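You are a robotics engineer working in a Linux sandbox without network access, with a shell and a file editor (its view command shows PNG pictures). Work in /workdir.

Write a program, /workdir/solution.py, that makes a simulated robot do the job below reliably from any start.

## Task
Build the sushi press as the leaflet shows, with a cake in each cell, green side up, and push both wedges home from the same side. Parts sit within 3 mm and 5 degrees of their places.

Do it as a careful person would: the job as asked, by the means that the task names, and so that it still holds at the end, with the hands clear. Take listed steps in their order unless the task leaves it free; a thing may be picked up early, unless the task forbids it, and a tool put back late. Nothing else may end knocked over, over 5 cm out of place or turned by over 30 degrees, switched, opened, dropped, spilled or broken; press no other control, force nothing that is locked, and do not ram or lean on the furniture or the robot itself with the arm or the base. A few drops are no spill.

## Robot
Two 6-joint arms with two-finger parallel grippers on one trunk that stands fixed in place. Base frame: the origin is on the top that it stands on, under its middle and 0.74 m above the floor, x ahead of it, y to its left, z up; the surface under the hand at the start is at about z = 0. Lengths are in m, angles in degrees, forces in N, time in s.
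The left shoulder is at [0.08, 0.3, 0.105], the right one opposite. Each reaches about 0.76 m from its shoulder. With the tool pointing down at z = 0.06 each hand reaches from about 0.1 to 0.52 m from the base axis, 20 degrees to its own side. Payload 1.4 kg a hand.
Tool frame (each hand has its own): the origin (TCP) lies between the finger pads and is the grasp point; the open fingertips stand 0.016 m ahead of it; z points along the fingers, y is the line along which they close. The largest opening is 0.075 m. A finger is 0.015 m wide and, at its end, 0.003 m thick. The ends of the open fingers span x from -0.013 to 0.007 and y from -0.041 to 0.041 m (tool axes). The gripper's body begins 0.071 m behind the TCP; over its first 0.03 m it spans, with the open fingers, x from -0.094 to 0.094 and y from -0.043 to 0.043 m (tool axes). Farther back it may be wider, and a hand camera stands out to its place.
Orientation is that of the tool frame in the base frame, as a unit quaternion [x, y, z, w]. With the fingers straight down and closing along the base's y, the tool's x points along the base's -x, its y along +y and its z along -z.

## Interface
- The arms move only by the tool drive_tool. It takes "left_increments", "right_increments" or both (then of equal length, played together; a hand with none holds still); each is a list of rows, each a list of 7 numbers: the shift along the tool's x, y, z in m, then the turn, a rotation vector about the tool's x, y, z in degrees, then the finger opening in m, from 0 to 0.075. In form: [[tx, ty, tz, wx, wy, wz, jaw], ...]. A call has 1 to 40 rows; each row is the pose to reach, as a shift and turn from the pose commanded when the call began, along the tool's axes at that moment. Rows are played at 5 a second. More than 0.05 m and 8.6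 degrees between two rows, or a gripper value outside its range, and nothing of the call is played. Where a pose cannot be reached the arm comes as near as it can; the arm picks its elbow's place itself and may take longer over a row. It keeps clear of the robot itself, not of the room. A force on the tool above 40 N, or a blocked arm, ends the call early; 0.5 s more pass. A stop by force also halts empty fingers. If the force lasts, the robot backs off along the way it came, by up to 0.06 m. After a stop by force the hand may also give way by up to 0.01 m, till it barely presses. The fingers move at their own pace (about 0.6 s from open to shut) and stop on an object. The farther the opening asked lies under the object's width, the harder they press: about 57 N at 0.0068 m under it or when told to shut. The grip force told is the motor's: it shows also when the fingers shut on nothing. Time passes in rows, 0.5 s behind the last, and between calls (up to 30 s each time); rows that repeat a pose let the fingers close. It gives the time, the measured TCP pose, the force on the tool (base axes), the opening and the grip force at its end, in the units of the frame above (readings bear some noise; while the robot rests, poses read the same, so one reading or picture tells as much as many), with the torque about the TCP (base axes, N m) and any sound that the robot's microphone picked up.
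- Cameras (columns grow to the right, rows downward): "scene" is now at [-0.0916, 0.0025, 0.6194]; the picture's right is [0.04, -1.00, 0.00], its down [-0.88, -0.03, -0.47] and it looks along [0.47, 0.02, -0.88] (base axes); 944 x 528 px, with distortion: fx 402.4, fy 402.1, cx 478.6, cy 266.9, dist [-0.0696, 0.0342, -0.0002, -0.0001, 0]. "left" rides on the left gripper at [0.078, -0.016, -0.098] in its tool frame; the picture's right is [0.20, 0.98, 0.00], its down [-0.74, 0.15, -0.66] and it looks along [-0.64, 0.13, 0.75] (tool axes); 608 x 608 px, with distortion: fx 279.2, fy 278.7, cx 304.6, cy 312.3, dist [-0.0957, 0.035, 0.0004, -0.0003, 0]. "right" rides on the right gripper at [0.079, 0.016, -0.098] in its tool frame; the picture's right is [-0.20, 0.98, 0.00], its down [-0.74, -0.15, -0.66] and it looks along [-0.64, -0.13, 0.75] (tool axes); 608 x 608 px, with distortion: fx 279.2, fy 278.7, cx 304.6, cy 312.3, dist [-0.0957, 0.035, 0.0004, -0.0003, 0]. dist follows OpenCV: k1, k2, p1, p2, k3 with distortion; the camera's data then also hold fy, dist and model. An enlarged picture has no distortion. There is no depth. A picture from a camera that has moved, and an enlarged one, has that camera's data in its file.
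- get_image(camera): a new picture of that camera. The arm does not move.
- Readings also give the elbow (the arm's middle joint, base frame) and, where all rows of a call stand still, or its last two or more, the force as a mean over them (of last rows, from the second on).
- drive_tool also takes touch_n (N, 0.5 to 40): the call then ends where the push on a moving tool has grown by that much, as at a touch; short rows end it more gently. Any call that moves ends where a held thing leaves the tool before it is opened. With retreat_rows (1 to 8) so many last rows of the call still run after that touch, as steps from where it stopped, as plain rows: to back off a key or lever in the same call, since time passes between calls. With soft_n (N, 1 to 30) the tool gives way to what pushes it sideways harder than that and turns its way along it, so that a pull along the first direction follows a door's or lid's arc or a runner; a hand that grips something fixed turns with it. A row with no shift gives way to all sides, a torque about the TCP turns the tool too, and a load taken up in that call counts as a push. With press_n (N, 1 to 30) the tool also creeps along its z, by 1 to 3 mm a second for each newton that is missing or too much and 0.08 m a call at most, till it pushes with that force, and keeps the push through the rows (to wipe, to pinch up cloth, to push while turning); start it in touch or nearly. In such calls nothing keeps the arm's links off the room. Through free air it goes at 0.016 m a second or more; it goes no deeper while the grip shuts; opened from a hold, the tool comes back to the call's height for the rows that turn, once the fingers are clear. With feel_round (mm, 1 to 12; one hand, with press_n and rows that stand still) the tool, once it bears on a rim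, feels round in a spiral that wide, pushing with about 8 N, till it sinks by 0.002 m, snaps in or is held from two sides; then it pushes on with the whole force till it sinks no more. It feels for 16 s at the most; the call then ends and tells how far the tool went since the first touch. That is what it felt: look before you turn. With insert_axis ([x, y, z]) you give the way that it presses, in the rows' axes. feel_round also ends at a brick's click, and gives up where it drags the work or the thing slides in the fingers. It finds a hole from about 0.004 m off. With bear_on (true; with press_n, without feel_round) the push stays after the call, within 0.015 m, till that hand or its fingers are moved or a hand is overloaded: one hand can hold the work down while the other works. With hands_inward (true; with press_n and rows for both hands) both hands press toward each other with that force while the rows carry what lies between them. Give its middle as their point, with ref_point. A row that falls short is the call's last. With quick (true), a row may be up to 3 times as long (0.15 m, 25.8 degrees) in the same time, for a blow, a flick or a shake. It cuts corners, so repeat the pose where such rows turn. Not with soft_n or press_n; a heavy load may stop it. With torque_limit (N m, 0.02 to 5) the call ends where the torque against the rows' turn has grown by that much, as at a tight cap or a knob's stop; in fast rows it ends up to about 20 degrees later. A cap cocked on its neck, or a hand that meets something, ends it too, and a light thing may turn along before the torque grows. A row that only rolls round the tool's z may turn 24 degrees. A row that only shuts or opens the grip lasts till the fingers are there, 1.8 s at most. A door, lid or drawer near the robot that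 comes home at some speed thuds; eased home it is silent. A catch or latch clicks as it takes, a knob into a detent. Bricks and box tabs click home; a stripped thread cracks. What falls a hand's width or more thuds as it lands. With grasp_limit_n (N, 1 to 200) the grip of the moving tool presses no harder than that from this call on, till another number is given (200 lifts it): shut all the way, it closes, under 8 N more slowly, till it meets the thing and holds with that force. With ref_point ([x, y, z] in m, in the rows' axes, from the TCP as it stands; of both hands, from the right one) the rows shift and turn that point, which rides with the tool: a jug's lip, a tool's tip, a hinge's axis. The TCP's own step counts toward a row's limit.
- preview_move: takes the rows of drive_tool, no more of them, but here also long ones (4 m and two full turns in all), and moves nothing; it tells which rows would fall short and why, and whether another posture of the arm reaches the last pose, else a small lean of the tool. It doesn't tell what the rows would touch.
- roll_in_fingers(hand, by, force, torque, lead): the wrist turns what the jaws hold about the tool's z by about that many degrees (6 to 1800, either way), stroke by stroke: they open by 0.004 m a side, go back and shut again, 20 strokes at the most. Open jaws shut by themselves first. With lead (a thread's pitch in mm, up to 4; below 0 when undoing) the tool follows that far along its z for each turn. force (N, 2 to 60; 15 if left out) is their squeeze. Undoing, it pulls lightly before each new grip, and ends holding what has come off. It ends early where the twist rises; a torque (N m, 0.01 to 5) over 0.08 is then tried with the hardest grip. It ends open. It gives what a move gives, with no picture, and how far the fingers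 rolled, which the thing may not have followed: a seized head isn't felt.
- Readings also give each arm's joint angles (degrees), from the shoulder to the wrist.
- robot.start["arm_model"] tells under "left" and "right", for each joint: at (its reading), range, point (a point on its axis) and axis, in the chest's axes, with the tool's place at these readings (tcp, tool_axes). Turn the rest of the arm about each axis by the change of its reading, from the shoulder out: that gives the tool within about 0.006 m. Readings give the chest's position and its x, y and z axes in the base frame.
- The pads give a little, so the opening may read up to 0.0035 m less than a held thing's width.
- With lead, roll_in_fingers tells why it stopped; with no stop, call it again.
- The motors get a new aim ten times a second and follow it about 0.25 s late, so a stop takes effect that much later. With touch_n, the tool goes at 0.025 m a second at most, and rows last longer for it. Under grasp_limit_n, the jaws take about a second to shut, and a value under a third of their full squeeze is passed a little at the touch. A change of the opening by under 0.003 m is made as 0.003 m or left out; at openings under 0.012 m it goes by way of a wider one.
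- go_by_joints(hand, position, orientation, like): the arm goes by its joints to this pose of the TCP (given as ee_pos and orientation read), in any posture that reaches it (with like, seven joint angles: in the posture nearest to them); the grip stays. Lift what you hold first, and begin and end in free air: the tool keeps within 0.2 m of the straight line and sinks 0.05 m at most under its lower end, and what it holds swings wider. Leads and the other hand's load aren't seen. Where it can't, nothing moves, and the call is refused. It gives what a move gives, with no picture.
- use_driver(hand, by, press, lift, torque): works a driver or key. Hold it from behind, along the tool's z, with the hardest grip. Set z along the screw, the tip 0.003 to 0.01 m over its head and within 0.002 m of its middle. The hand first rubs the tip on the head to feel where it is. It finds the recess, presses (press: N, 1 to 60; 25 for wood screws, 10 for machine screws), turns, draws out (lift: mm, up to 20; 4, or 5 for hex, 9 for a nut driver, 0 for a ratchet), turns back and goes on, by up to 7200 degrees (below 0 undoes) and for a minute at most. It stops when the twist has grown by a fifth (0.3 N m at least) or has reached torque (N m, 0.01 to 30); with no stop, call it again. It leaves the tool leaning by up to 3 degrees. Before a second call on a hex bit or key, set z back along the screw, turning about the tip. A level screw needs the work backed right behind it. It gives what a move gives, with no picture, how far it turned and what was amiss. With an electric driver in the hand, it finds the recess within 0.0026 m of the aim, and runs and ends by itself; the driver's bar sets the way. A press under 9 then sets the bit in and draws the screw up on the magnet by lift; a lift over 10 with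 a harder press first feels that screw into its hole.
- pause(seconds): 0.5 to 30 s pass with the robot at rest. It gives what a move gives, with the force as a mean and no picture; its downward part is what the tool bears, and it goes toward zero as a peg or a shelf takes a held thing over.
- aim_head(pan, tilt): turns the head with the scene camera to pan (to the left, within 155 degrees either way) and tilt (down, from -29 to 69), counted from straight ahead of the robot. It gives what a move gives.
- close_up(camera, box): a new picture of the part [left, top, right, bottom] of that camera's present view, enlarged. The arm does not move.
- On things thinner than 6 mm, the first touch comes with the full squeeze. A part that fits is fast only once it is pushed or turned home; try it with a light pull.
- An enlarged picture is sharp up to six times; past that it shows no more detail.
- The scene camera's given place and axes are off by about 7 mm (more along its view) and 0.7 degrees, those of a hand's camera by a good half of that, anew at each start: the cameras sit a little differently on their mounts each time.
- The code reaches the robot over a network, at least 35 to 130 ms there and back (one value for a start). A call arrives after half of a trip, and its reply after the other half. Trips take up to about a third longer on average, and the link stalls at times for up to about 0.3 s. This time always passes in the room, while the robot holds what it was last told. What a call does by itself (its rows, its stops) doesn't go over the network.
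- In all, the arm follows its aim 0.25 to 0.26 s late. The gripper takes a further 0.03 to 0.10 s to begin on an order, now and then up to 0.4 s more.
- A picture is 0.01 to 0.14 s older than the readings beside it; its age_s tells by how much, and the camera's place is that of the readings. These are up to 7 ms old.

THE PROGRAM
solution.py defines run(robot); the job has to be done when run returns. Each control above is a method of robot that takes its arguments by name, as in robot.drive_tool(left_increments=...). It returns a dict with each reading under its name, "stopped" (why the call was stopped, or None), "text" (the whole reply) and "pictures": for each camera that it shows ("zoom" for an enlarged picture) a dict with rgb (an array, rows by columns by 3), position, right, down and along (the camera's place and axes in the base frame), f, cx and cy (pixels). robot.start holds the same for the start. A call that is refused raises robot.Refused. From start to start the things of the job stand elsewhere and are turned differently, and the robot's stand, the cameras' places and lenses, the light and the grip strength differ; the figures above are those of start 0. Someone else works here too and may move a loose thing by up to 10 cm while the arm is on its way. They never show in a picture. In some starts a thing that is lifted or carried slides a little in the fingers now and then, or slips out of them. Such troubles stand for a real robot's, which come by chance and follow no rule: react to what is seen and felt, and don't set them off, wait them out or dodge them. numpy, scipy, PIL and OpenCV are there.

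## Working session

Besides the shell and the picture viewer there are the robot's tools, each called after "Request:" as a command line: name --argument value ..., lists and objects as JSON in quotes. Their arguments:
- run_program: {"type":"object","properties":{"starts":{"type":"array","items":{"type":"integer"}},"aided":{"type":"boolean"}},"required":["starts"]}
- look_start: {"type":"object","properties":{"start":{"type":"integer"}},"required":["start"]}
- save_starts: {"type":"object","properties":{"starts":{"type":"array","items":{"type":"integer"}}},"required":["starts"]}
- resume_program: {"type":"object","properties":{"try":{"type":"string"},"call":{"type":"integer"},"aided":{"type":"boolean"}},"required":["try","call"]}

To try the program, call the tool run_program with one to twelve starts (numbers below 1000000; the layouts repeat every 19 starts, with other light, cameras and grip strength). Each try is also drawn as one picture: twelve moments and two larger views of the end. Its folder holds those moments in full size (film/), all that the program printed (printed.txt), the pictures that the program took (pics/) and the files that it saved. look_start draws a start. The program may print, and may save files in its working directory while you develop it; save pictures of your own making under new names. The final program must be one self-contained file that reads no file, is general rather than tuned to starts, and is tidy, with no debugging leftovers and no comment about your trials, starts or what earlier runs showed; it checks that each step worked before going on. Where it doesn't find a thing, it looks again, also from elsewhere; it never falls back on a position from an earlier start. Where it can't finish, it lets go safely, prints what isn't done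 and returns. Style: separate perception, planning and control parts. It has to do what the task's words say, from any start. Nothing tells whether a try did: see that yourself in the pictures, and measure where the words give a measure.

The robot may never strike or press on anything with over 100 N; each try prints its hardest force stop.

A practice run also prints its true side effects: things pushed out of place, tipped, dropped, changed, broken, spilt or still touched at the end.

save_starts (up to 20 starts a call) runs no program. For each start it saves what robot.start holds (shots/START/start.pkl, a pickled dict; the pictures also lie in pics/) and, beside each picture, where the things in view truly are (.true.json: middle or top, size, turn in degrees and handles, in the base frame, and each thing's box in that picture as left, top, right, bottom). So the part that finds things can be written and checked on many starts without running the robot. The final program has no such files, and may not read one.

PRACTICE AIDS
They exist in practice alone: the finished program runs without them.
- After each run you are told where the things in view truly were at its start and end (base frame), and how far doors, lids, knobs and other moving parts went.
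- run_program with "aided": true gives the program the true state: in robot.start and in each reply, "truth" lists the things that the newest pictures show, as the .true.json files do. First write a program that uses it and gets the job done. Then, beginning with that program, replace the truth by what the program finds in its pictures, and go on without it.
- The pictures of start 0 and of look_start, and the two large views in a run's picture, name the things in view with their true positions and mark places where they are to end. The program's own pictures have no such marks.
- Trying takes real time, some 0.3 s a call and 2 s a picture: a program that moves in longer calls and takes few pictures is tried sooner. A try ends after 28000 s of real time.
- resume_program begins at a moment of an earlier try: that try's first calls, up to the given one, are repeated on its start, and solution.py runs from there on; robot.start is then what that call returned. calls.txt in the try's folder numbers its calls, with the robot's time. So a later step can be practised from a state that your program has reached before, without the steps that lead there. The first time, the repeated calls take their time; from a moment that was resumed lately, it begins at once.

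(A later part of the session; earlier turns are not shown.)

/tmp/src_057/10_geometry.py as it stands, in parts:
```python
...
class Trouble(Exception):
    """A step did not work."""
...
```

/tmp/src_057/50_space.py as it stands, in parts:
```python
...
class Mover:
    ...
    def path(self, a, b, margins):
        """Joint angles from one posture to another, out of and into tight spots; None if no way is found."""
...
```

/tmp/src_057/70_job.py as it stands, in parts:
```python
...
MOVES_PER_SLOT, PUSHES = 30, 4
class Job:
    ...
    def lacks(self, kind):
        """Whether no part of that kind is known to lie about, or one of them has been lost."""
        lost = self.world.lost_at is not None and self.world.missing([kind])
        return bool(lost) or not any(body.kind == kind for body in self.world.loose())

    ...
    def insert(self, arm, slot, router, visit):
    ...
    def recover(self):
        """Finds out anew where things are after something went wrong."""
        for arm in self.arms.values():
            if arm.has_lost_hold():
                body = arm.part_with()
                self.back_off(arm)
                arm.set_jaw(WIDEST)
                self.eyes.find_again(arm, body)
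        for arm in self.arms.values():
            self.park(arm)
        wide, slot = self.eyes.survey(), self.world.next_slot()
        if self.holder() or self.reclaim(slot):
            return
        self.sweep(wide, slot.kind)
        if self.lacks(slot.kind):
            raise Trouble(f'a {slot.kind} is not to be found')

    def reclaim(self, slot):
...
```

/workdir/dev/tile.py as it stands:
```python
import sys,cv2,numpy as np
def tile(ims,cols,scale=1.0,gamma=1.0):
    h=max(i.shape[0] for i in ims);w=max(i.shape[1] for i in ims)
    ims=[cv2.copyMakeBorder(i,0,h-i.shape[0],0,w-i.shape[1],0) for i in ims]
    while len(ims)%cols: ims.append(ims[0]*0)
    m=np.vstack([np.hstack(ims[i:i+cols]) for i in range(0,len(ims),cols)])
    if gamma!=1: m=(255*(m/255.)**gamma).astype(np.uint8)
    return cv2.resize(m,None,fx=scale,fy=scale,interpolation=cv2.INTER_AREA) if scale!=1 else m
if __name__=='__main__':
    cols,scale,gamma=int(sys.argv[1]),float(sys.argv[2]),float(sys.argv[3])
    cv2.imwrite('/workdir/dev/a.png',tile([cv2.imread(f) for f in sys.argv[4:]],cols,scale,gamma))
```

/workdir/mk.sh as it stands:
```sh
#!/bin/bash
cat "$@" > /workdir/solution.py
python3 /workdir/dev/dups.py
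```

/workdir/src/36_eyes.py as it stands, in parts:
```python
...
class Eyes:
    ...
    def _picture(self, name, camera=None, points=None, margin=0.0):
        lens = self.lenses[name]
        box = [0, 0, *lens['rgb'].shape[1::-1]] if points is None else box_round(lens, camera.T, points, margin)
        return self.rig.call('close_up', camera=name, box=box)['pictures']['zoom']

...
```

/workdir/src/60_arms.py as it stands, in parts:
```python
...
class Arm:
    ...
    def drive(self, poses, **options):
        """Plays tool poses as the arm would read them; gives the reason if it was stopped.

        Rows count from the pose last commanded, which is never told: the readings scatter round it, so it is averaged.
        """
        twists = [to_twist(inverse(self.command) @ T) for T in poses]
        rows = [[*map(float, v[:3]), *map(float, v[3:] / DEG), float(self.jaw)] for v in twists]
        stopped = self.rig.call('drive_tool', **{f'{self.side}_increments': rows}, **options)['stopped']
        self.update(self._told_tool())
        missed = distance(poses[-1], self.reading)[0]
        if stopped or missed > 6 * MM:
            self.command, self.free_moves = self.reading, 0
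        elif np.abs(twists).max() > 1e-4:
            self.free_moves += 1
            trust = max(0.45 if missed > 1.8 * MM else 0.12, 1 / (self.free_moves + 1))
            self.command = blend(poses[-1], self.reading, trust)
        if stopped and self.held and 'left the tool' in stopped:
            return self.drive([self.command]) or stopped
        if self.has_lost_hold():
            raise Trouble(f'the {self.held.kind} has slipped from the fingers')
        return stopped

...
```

View /workdir/runs/058_start104/film.png

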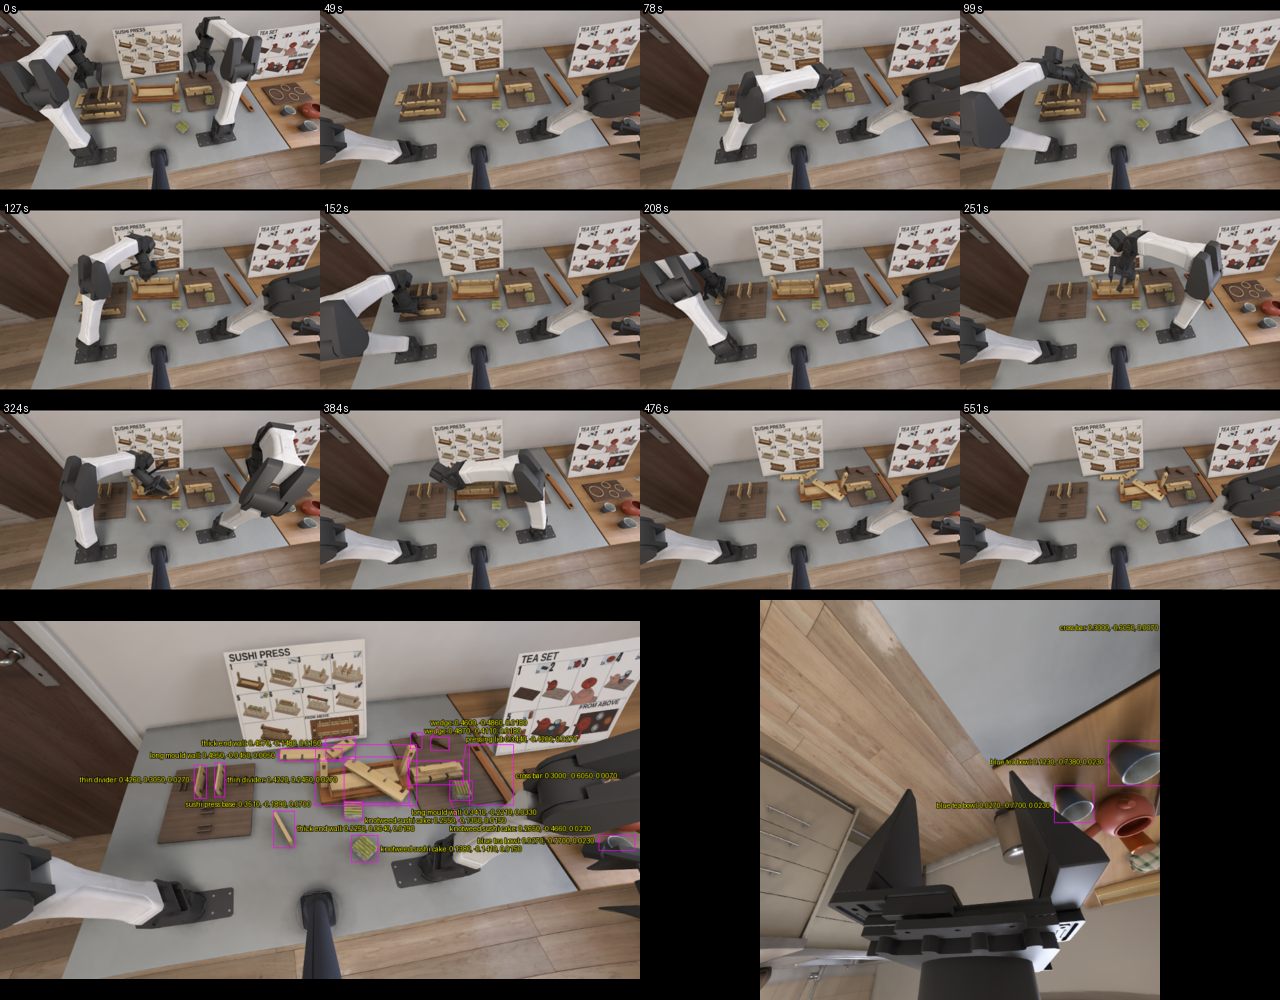

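```bash
cd /workdir; ls runs/058_start104 runs/058_start104/film; ls runs/058_start104/pics | grep png | tr '\n' ' '; grep -n "" runs/058_start104/calls.txt | sed -n 150,300p | awk '{print $2,$4}' | sed 's/drive_tool/d/;s/close_up/C/' | tr '\n' ' '
```

```text
runs/058_start104:
calls.txt
film
film.png
pics
printed.txt
solution.py

runs/058_start104/film:
00_0s.png
01_49s.png
02_78s.png
03_99s.png
04_127s.png
05_152s.png
06_208s.png
07_251s.png
08_324s.png
09_384s.png
10_476s.png
11_551s.png
000_left.png 000_right.png 000_scene.png 008_zoom.png 009_zoom.png 010_zoom.png 011_zoom.png 012_zoom.png 019_zoom.png 020_zoom.png 027_zoom.png 028_zoom.png 032_zoom.png 033_zoom.png 037_zoom.png 038_zoom.png 041_zoom.png 042_zoom.png 048_zoom.png 056_zoom.png 057_zoom.png 062_zoom.png 066_zoom.png 068_zoom.png 075_zoom.png 081_zoom.png 089_zoom.png 090_zoom.png 091_zoom.png 096_zoom.png 099_zoom.png 105_zoom.png 111_zoom.png 119_zoom.png 120_zoom.png 121_zoom.png 133_zoom.png 134_zoom.png 138_zoom.png 139_zoom.png 141_zoom.png 142_zoom.png 146_zoom.png 147_zoom.png 152_zoom.png 153_zoom.png 163_zoom.png 170_zoom.png 183_zoom.png 184_zoom.png 185_zoom.png 188_zoom.png 191_zoom.png 194_zoom.png 197_zoom.png 200_zoom.png 202_zoom.png 203_zoom.png 204_zoom.png 206_zoom.png 211_zoom.png 214_zoom.png 215_zoom.png 216_zoom.png 219_zoom.png 222_zoom.png 224_zoom.png 229_zoom.png 231_zoom.png 232_zoom.png 233_zoom.png 236_zoom.png 238_zoom.png 241_zoom.png 243_zoom.png 244_zoom.png 245_zoom.png 248_zoom.png 251_zoom.png 254_zoom.png 258_zoom.png 260_zoom.png 261_zoom.png 262_zoom.png 265_zoom.png 266_zoom.png 267_zoom.png 270_zoom.png 273_zoom.png 275_zoom.png 278_zoom.png 280_zoom.png 282_zoom.png 283_zoom.png 285_zoom.png 289_zoom.png 292_zoom.png 293_zoom.png 294_zoom.png 300_zoom.png 302_zoom.png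 303_zoom.png 304_zoom.png 305_zoom.png 306_zoom.png 307_zoom.png 308_zoom.png 309_zoom.png 310_zoom.png 311_zoom.png 312_zoom.png 314_zoom.png 315_zoom.png 316_zoom.png 317_zoom.png 318_zoom.png 319_zoom.png 320_zoom.png 321_zoom.png 322_zoom.png 323_zoom.png 324_zoom.png 325_zoom.png 326_zoom.png 327_zoom.png 328_zoom.png 329_zoom.png 330_zoom.png 331_zoom.png 332_zoom.png 333_zoom.png 334_zoom.png 335_zoom.png 336_zoom.png 337_zoom.png 338_zoom.png 339_zoom.png 340_zoom.png 341_zoom.png 342_zoom.png 343_zoom.png 344_zoom.png 345_zoom.png 346_zoom.png 347_zoom.png 348_zoom.png 349_zoom.png 350_zoom.png 351_zoom.png 352_zoom.png 353_zoom.png 354_zoom.png 355_zoom.png 356_zoom.png 357_zoom.png 358_zoom.png 360_zoom.png 361_zoom.png 362_zoom.png 363_zoom.png 364_zoom.png 365_zoom.png 366_zoom.png 367_zoom.png 368_zoom.png 369_zoom.png 370_zoom.png 371_zoom.png 372_zoom.png 373_zoom.png 374_zoom.png 375_zoom.png 376_zoom.png 377_zoom.png 378_zoom.png 379_zoom.png 380_zoom.png 381_zoom.png 382_zoom.png 383_zoom.png 384_zoom.png 385_zoom.png 386_zoom.png 387_zoom.png 388_zoom.png 389_zoom.png 390_zoom.png 391_zoom.png 392_zoom.png 393_zoom.png 394_zoom.png 395_zoom.png 396_zoom.png 397_zoom.png 398_zoom.png 399_zoom.png 400_zoom.png 401_zoom.png 402_zoom.png 403_zoom.png 404_zoom.png 405_zoom.png 406_zoom.png 407_zoom.png 408_zoom.png 409_zoom.png 411_zoom.png 412_zoom.png 413_zoom.png 414_zoom.png 415_zoom.png 416_zoom.png 417_zoom.png 418_zoom.png 419_zoom.png 420_zoom.png 421_zoom.png 422_zoom.png 423_zoom.png 424_zoom.png 425_zoom.png 426_zoom.png 427_zoom.png 428_zoom.png 429_zoom.png 430_zoom.png 431_zoom.png 432_zoom.png 433_zoom.png 434_zoom.png 435_zoom.png 436_zoom.png 437_zoom.png 438_zoom.png 439_zoom.png 440_zoom.png 441_zoom.png 442_zoom.png 443_zoom.png 444_zoom.png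 445_zoom.png 446_zoom.png 447_zoom.png 448_zoom.png 449_zoom.png 450_zoom.png 451_zoom.png 452_zoom.png 453_zoom.png 454_zoom.png 346.8 d 348.0 d 352.2 d 356.4 d 356.6 C 357.0 C 357.4 C 363.9 d 364.0 C 365.5 d 366.9 d 367.0 C 368.6 d 369.6 d 369.7 C 371.3 d 373.0 d 373.1 C 374.7 d 375.9 d 376.0 C 378.5 d 378.6 C 379.0 C 379.3 C 380.8 d 380.9 C 382.5 d 383.5 d 384.7 d 384.9 C 386.3 d 387.5 d 387.6 C 387.9 C 388.2 C 389.8 d 390.9 d 391.0 C 392.6 d 393.6 d 393.7 C 395.2 d 395.4 C 396.9 d 398.0 d 399.3 d 400.4 d 400.5 C 402.0 d 402.1 C 402.5 C 402.8 C 404.4 d 404.5 C 406.0 d 406.1 C 407.7 d 408.9 d 409.0 C 410.3 d 410.4 C 410.8 C 411.1 C 412.6 d 413.6 d 413.8 C 415.5 d 416.5 d 416.6 C 418.2 d 419.2 d 419.4 C 420.9 d 422.1 d 423.4 d 423.4 C 424.8 d 424.9 C 425.3 C 425.6 C 427.2 d 427.3 C 427.7 C 428.1 C 429.9 d 431.1 d 431.2 C 432.7 d 434.1 d 434.2 C 435.8 d 435.9 C 437.5 d 439.2 d 439.3 C 441.1 d 441.2 C 443.0 d 443.1 C 443.7 C 445.2 d 445.3 C 446.9 d 448.1 d 449.2 d 449.3 C 452.0 d 452.1 C 452.5 C 452.8 C 455.6 d 459.9 d 460.7 d 462.1 d 463.4 d 463.5 C 471.5 d 471.6 C 471.8 C 472.0 C 472.3 C 472.5 C 473.6 C 474.9 C 475.1 C 475.4 C 475.6 C 475.8 C 476.8 C 478.0 C 478.2 C 478.4 C 478.7 C 478.9 C 479.9 C 481.2 C 481.4 C 481.6 C 481.9 C 482.1 C 483.1 C 484.4 C 484.6 C 484.9 C 485.1 C 485.4 C 486.4 C 487.7 C 487.9 C 488.1 C 
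```

```bash
cd /workdir/runs/058_start104/pics && python3 ../../../dev/tile.py 6 0.5 0.8 $(for n in 200 202 206 211 214 215 216 219 222 224 229 231 236 241 251 258 270 280 283 285 289 292 293 294; do echo ${n}_zoom.png; done); ls ../../../dev/a.png dev/a.png 2>&1; cat 224_zoom.json | head -c 600
```

```text
ls: cannot access 'dev/a.png': No such file or directory
../../../dev/a.png
{"position": [0.2406, 0.0777, 0.1093], "right": [0.1728, 0.9722, 0.1575], "down": [0.0004, -0.1599, 0.9872], "along": [0.9849, -0.1706, -0.0281], "f": 709.4, "cx": 362.7, "cy": 582.7, "age_s": 0.049}
```

View /workdir/dev/a.png

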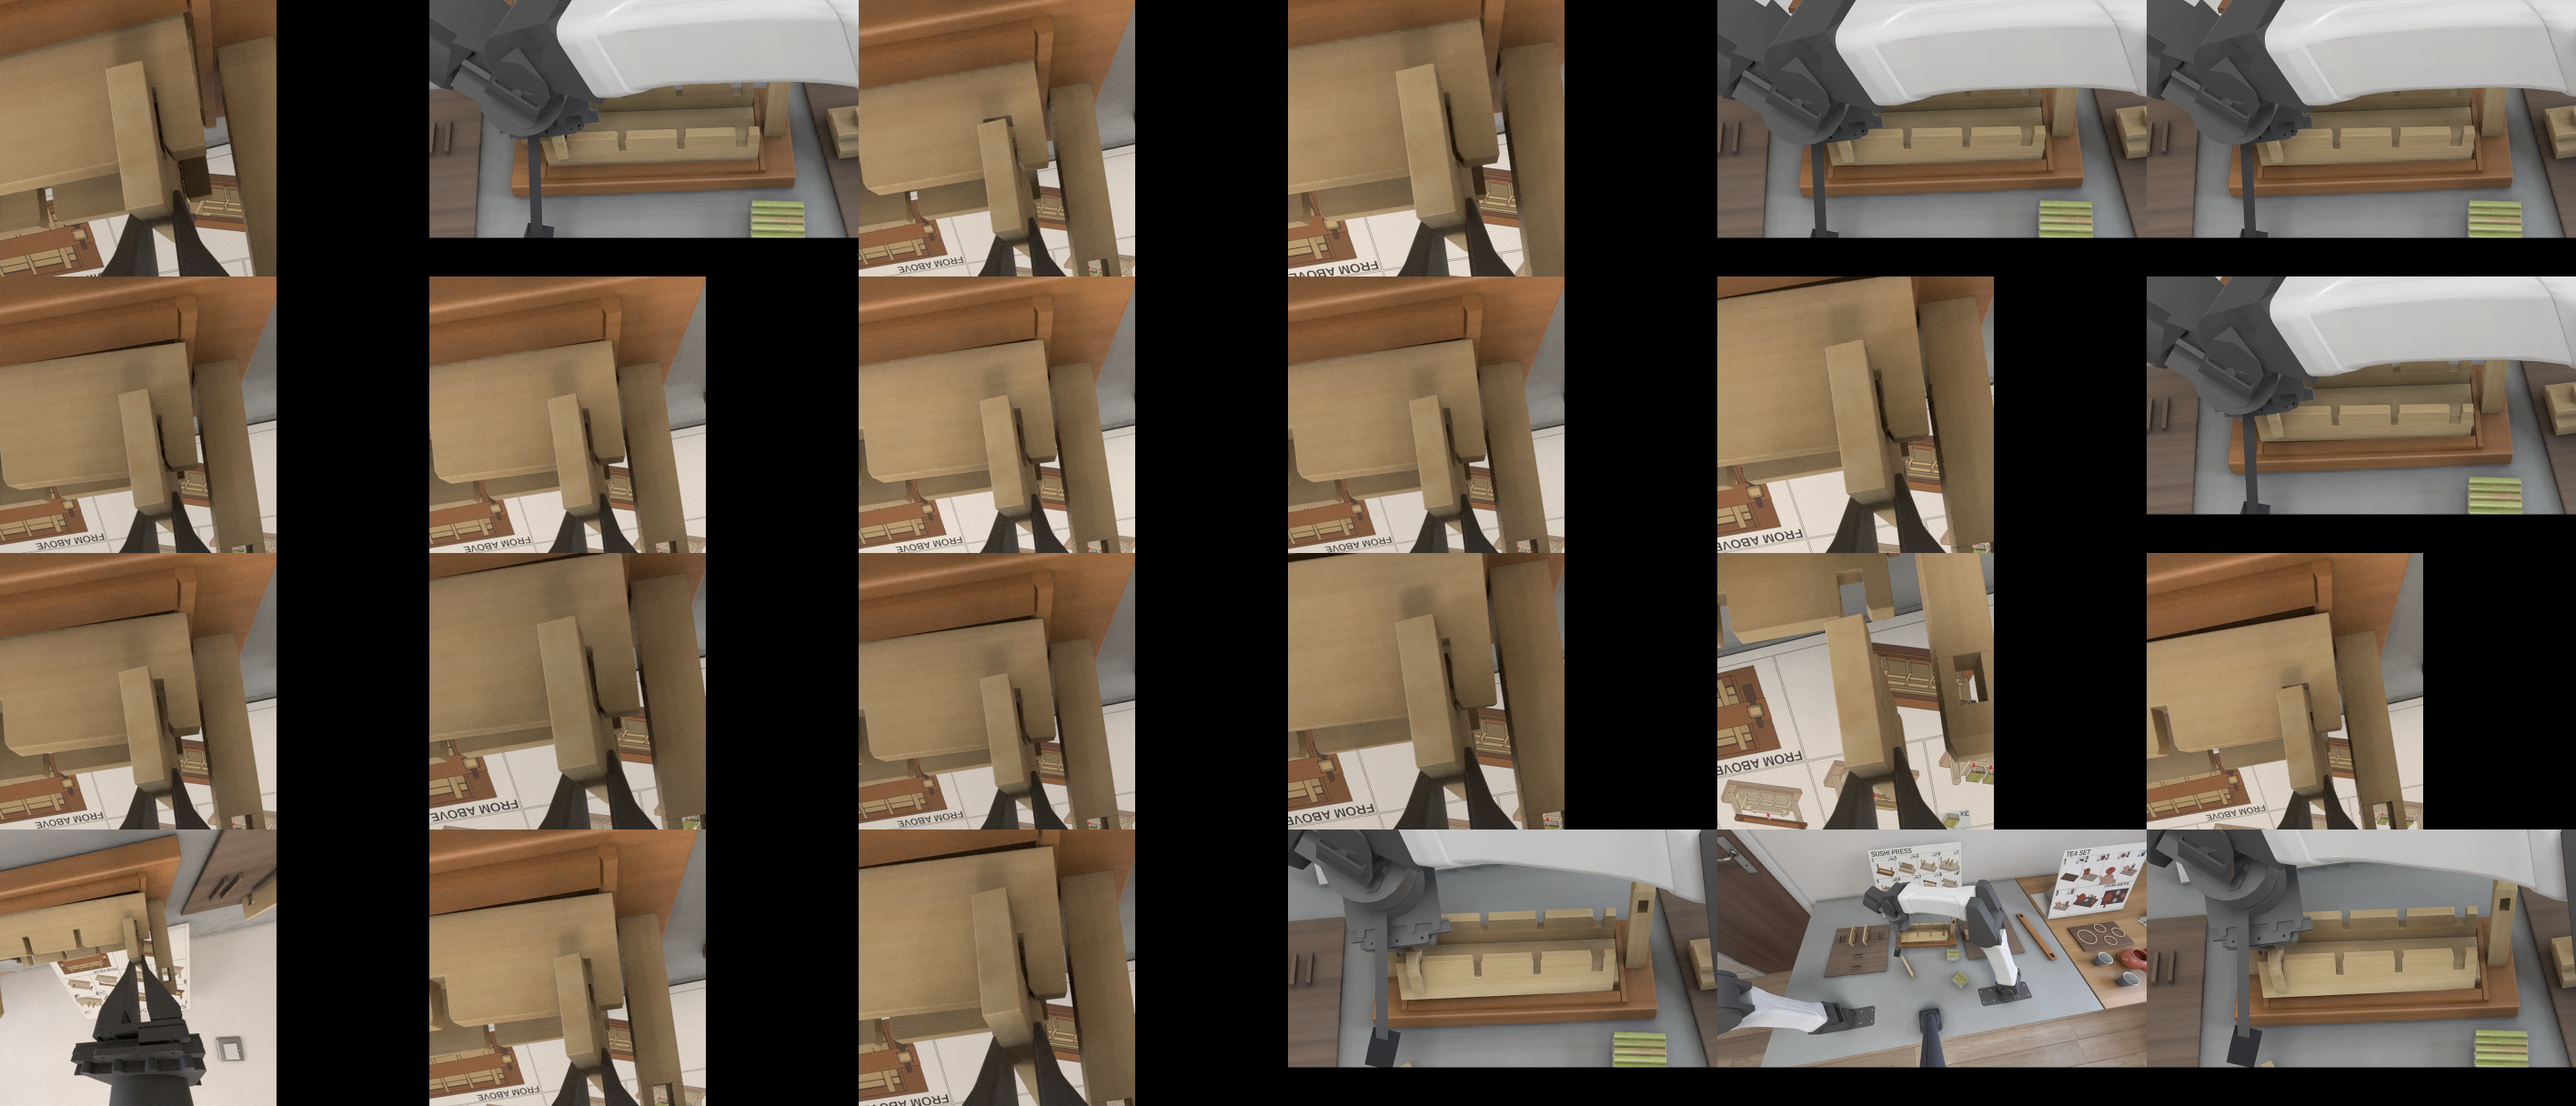

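```bash
cd /workdir/runs/058_start101 && ls film; awk 'NR>380 && NR<640 {print $1":"$2,$4}' calls.txt | sed 's/drive_tool/d/;s/close_up/C/' | grep " C" | cut -d' ' -f1 | tr '\n' ' '
```

```text
00_0s.png
01_102s.png
02_233s.png
03_460s.png
04_873s.png
05_1197s.png
06_1479s.png
07_2018s.png
08_2768s.png
09_3410s.png
10_3983s.png
11_4523s.png
411:732.0 412:732.2 413:732.4 414:732.5 415:732.7 420:741.9 421:744.0 424:750.6 425:750.8 426:751.0 427:751.1 428:751.3 431:764.1 441:778.5 442:779.9 447:787.0 449:791.4 450:791.6 451:791.8 452:792.0 453:792.2 458:802.4 472:820.9 473:822.1 477:834.8 480:838.2 484:842.4 486:843.7 489:846.6 499:888.0 500:890.0 513:924.6 517:930.2 523:939.6 534:951.9 535:953.3 538:961.8 541:964.8 544:969.1 546:971.6 549:975.6 552:982.9 555:1011.1 559:1023.1 591:1099.2 592:1099.4 593:1099.6 594:1099.8 595:1100.0 598:1106.2 603:1114.3 608:1121.6 614:1130.8 619:1144.1 630:1169.0 636:1186.5 639:1190.7 
```

View /workdir/runs/058_start101/film.png

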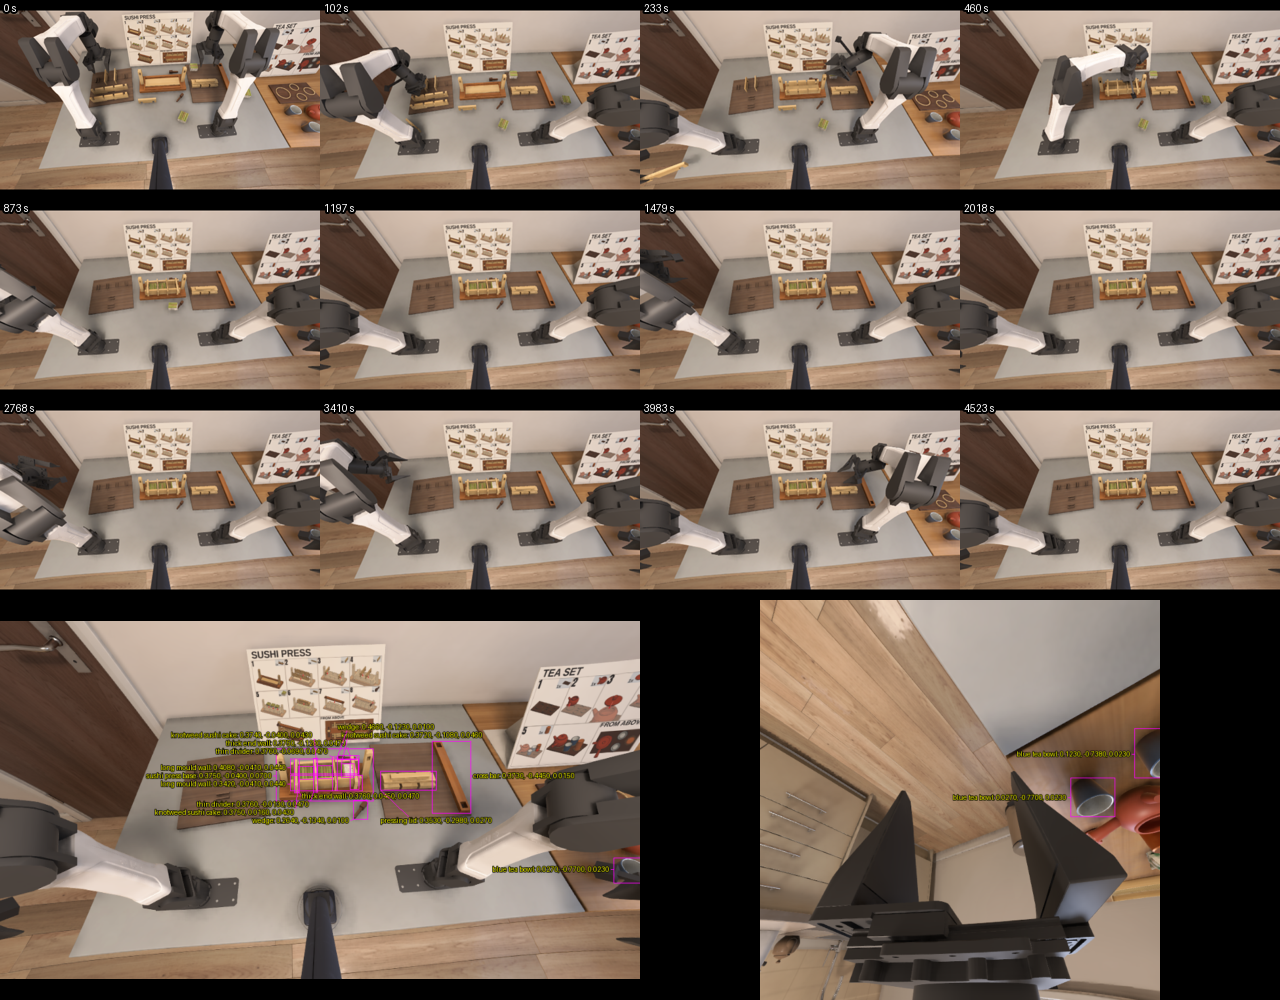

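```bash
cd /workdir/runs/058_start101/pics && python3 ../../../dev/tile.py 6 0.5 0.8 $(for n in 499 513 517 523 534 538 541 544 546 549 552 555 559 593 598 603 608 614; do echo ${n}_zoom.png; done); sed -n 545,592p ../calls.txt | awk '{print $1":"$2,$4}' | sed 's/drive_tool/d/;s/close_up/C/' | tr '\n' ' '
```

```text
545:971.5 d 546:971.6 C 547:974.0 d 548:975.6 d 549:975.6 C 550:980.6 d 551:982.9 d 552:982.9 C 553:1006.6 d 554:1011.0 d 555:1011.1 C 556:1020.5 d 557:1021.3 d 558:1023.1 d 559:1023.1 C 560:1024.7 d 561:1026.3 d 562:1027.3 d 563:1032.9 d 564:1033.6 d 565:1034.6 d 566:1040.2 d 567:1040.9 d 568:1041.7 d 569:1047.3 d 570:1048.1 d 571:1049.1 d 572:1054.6 d 573:1055.4 d 574:1056.4 d 575:1062.0 d 576:1062.7 d 577:1063.7 d 578:1069.2 d 579:1070.0 d 580:1071.0 d 581:1076.6 d 582:1077.3 d 583:1078.3 d 584:1083.9 d 585:1084.6 d 586:1085.6 d 587:1087.4 d 588:1090.4 d 589:1094.8 d 590:1099.2 d 591:1099.2 C 592:1099.4 C [ WARN:0@0.026] global loadsave.cpp:275 findDecoder imread_('513_zoom.png'): can't open/read file: check file path/integrity
[ WARN:0@0.026] global loadsave.cpp:275 findDecoder imread_('517_zoom.png'): can't open/read file: check file path/integrity
[ WARN:0@0.026] global loadsave.cpp:275 findDecoder imread_('523_zoom.png'): can't open/read file: check file path/integrity
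[ WARN:0@0.026] global loadsave.cpp:275 findDecoder imread_('534_zoom.png'): can't open/read file: check file path/integrity
[ WARN:0@0.026] global loadsave.cpp:275 findDecoder imread_('538_zoom.png'): can't open/read file: check file path/integrity
[ WARN:0@0.026] global loadsave.cpp:275 findDecoder imread_('541_zoom.png'): can't open/read file: check file path/integrity
[ WARN:0@0.026] global loadsave.cpp:275 findDecoder imread_('544_zoom.png'): can't open/read file: check file path/integrity
[ WARN:0@0.026] global loadsave.cpp:275 findDecoder imread_('546_zoom.png'): can't open/read file: check file path/integrity
[ WARN:0@0.026] global loadsave.cpp:275 findDecoder imread_('549_zoom.png'): can't open/read file: check file path/integrity
[ WARN:0@0.026] global loadsave.cpp:275 findDecoder imread_('552_zoom.png'): can't open/read file: check file path/integrity
[ WARN:0@0.026] global loadsave.cpp:275 findDecoder imread_('555_zoom.png'): can't open/read file: check file path/integrity
[ WARN:0@0.026] global loadsave.cpp:275 findDecoder imread_('559_zoom.png'): can't open/read file: check file path/integrity
[ WARN:0@0.026] global loadsave.cpp:275 findDecoder imread_('593_zoom.png'): can't open/read file: check file path/integrity
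[ WARN:0@0.026] global loadsave.cpp:275 findDecoder imread_('598_zoom.png'): can't open/read file: check file path/integrity
[ WARN:0@0.026] global loadsave.cpp:275 findDecoder imread_('603_zoom.png'): can't open/read file: check file path/integrity
[ WARN:0@0.026] global loadsave.cpp:275 findDecoder imread_('608_zoom.png'): can't open/read file: check file path/integrity
[ WARN:0@0.026] global loadsave.cpp:275 findDecoder imread_('614_zoom.png'): can't open/read file: check file path/integrity
Traceback (most recent call last):
  File "/workdir/runs/058_start101/pics/../../../dev/tile.py", line 11, in <module>
    cv2.imwrite('/workdir/dev/a.png',tile([cv2.imread(f) for f in sys.argv[4:]],cols,scale,gamma))
                                     ~~~~^^^^^^^^^^^^^^^^^^^^^^^^^^^^^^^^^^^^^^^^^^^^^^^^^^^^^^^^
  File "/workdir/runs/058_start101/pics/../../../dev/tile.py", line 3, in tile
    h=max(i.shape[0] for i in ims);w=max(i.shape[1] for i in ims)
  File "/workdir/runs/058_start101/pics/../../../dev/tile.py", line 3, in <genexpr>
    h=max(i.shape[0] for i in ims);w=max(i.shape[1] for i in ims)
          ^^^^^^^
AttributeError: 'NoneType' object has no attribute 'shape'
```

View /workdir/dev/a.png

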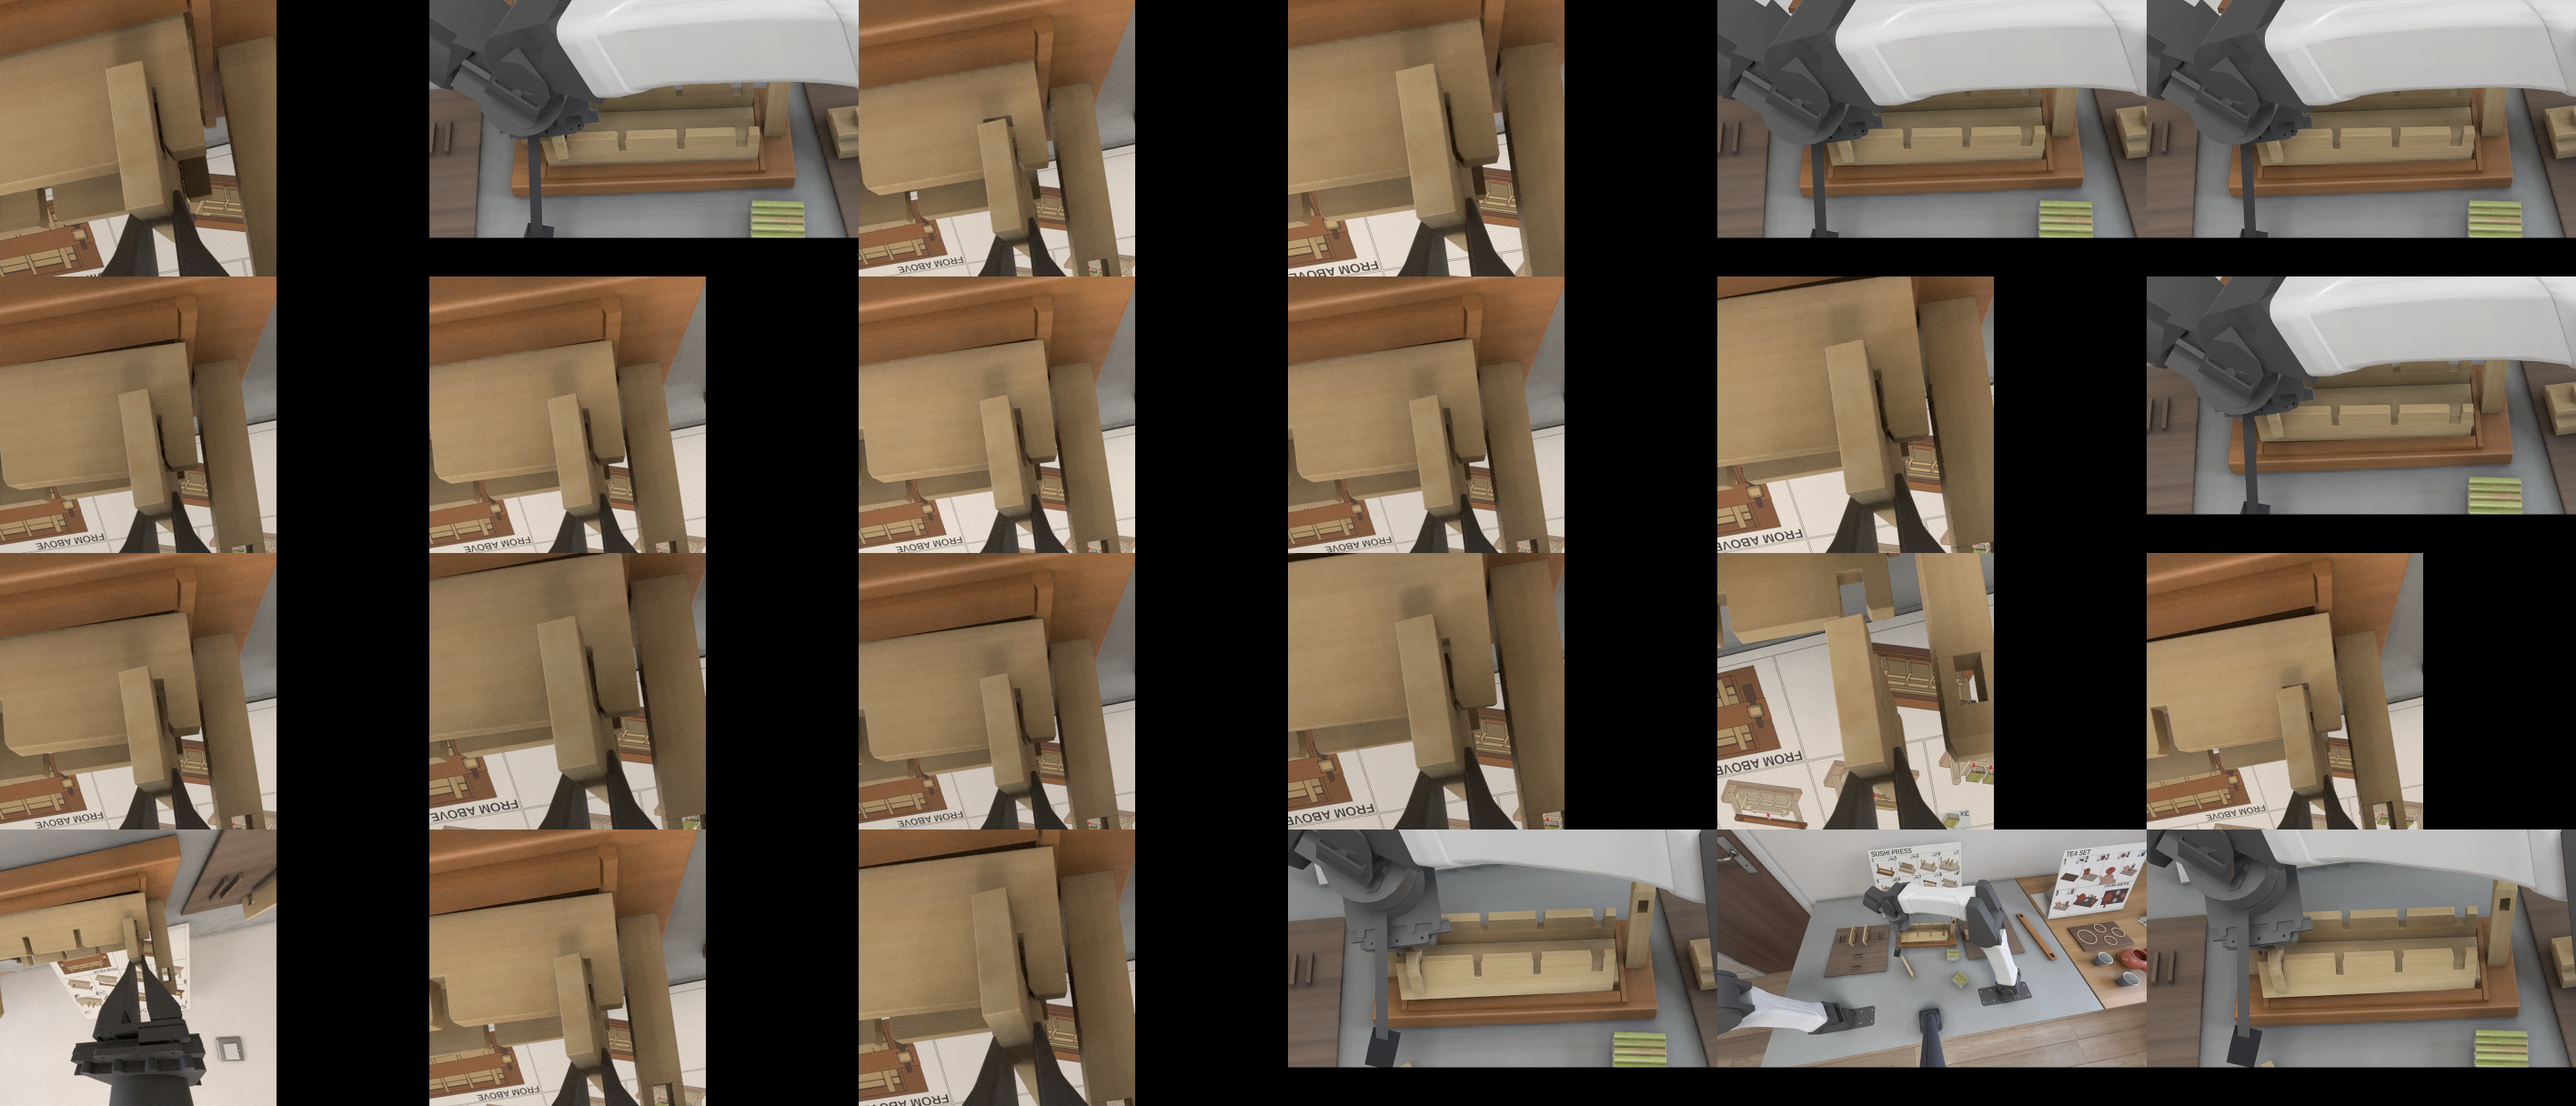

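```bash
cd /workdir/runs/058_start101/pics && ls | grep png | sed 's/_zoom.png//' | sort -n | awk '$1>380' | tr '\n' ' ' | cut -c1-1500; ls | wc -l; df -h /workdir | tail -1; du -sh /workdir/runs
```

```text
384 385 388 391 393 396 398 401 406 455 456 457 458 459 465 466 469 470 471 472 473 476 486 487 493 495 496 497 498 499 504 518 519 524 527 531 533 536 547 548 562 566 572 583 584 587 590 594 596 599 602 605 610 643 644 645 646 647 650 655 660 666 672 683 689 692 700 703 706 712 713 714 715 716 719 724 727 734 747 753 756 760 766 769 778 783 784 785 786 787 790 796 804 808 817 828 837 840 844 848 856 858 859 860 861 862 865 870 880 883 889 892 896 902 908 918 921 924 925 926 927 928 931 936 943 946 960 964 973 978 984 987 993 994 995 996 997 1000 1005 1009 1016 1025 1028 1040 1051 1056 1066 1078 1082 1083 1084 1085 1086 1089 1094 1098 1107 1117 1127 1133 1137 1144 1147 1155 1160 1164 1165 1166 1167 1168 1171 1176 1180 1189 1193 1203 1207 1213 1218 1224 1234 1236 1237 1238 1239 1240 1243 1248 1252 1259 1269 1280 1283 1290 1294 1304 1306 1307 1308 1309 1310 1313 1318 1325 1328 1331 1340 1348 1355 1358 1362 1368 1369 1370 1371 1372 1375 1380 1384 1391 1402 1413 1420 1426 1431 1434 1442 1446 1449 1450 1451 1452 1453 1456 1461 1465 1473 1483 1493 1496 1503 1506 1510 1513 1519 1524 1525 1526 1527 1528 1531 1536 1541 1550 1554 1562 1565 1569 1575 1578 1581 1582 1583 1584 1585 1588 1593 1603 1615 1622 1625 1629 1638 1641 1650 1657 1658 1659 1660 1661 1664 1669 1673 1678 1687 1701 1707 1718 1728 1735 1744 1747 1750 1751 1752 1753 1754 1757 1762 1769 1772 1775 1785 1795 1803 1806 1812 1816 1820 1823 1824 1825 1826 1827 1830 1835 1843 1851 1862 1865 1868 1875 1879 1882 1890 1892 1893 18
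1038
/dev/vda        252G   25G   57G  30% /
23G	/workdir/runs
```

```bash
cd /workdir/runs/058_start101/pics && python3 ../../../dev/tile.py 5 0.6 0.8 $(for n in 583 587 590 594 596 599 602 605 610 650; do echo ${n}_zoom.png; done)
```

```text
(no output)
```

View /workdir/dev/a.png

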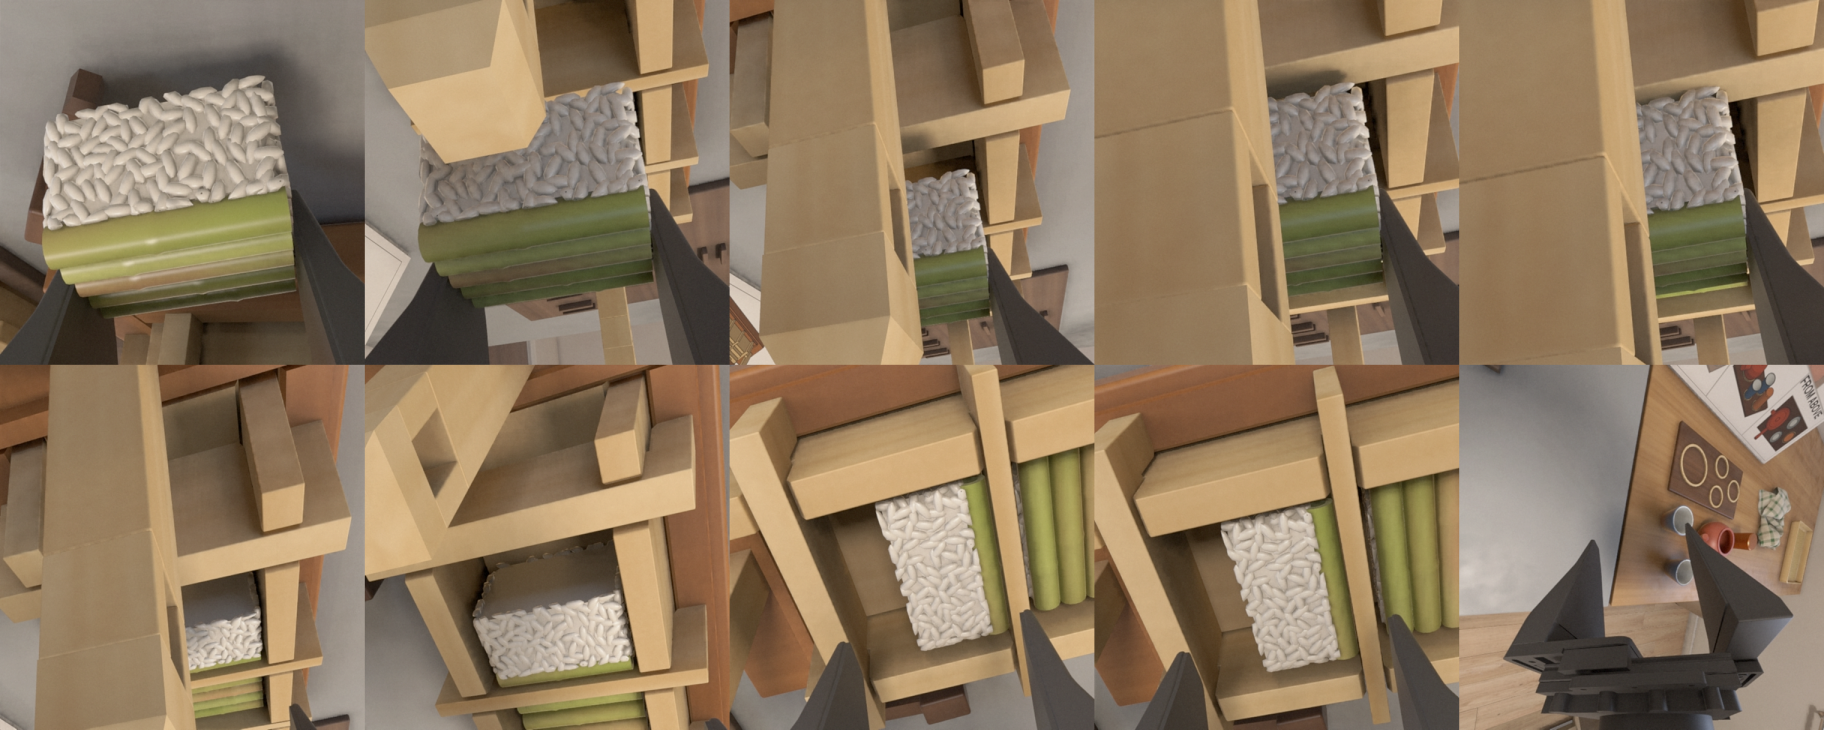

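```bash
cd /workdir
python3 - <<'E'
import sys; sys.path.insert(0,'dev'); from ed import *
sub('src/70_job.py','''        if self.lacks(slot.kind):
            raise Trouble(f'a {slot.kind} is not to be found')''','''        if self.lacks(slot.kind):
            slot.moves += MOVES_PER_SLOT // 8
            raise Trouble(f'a {slot.kind} is not to be found')''')
E
./mk.sh src/*.py dev/tail.py; rm -rf runs/0[0-3]?_*/pics
```

```text
(no output)
```

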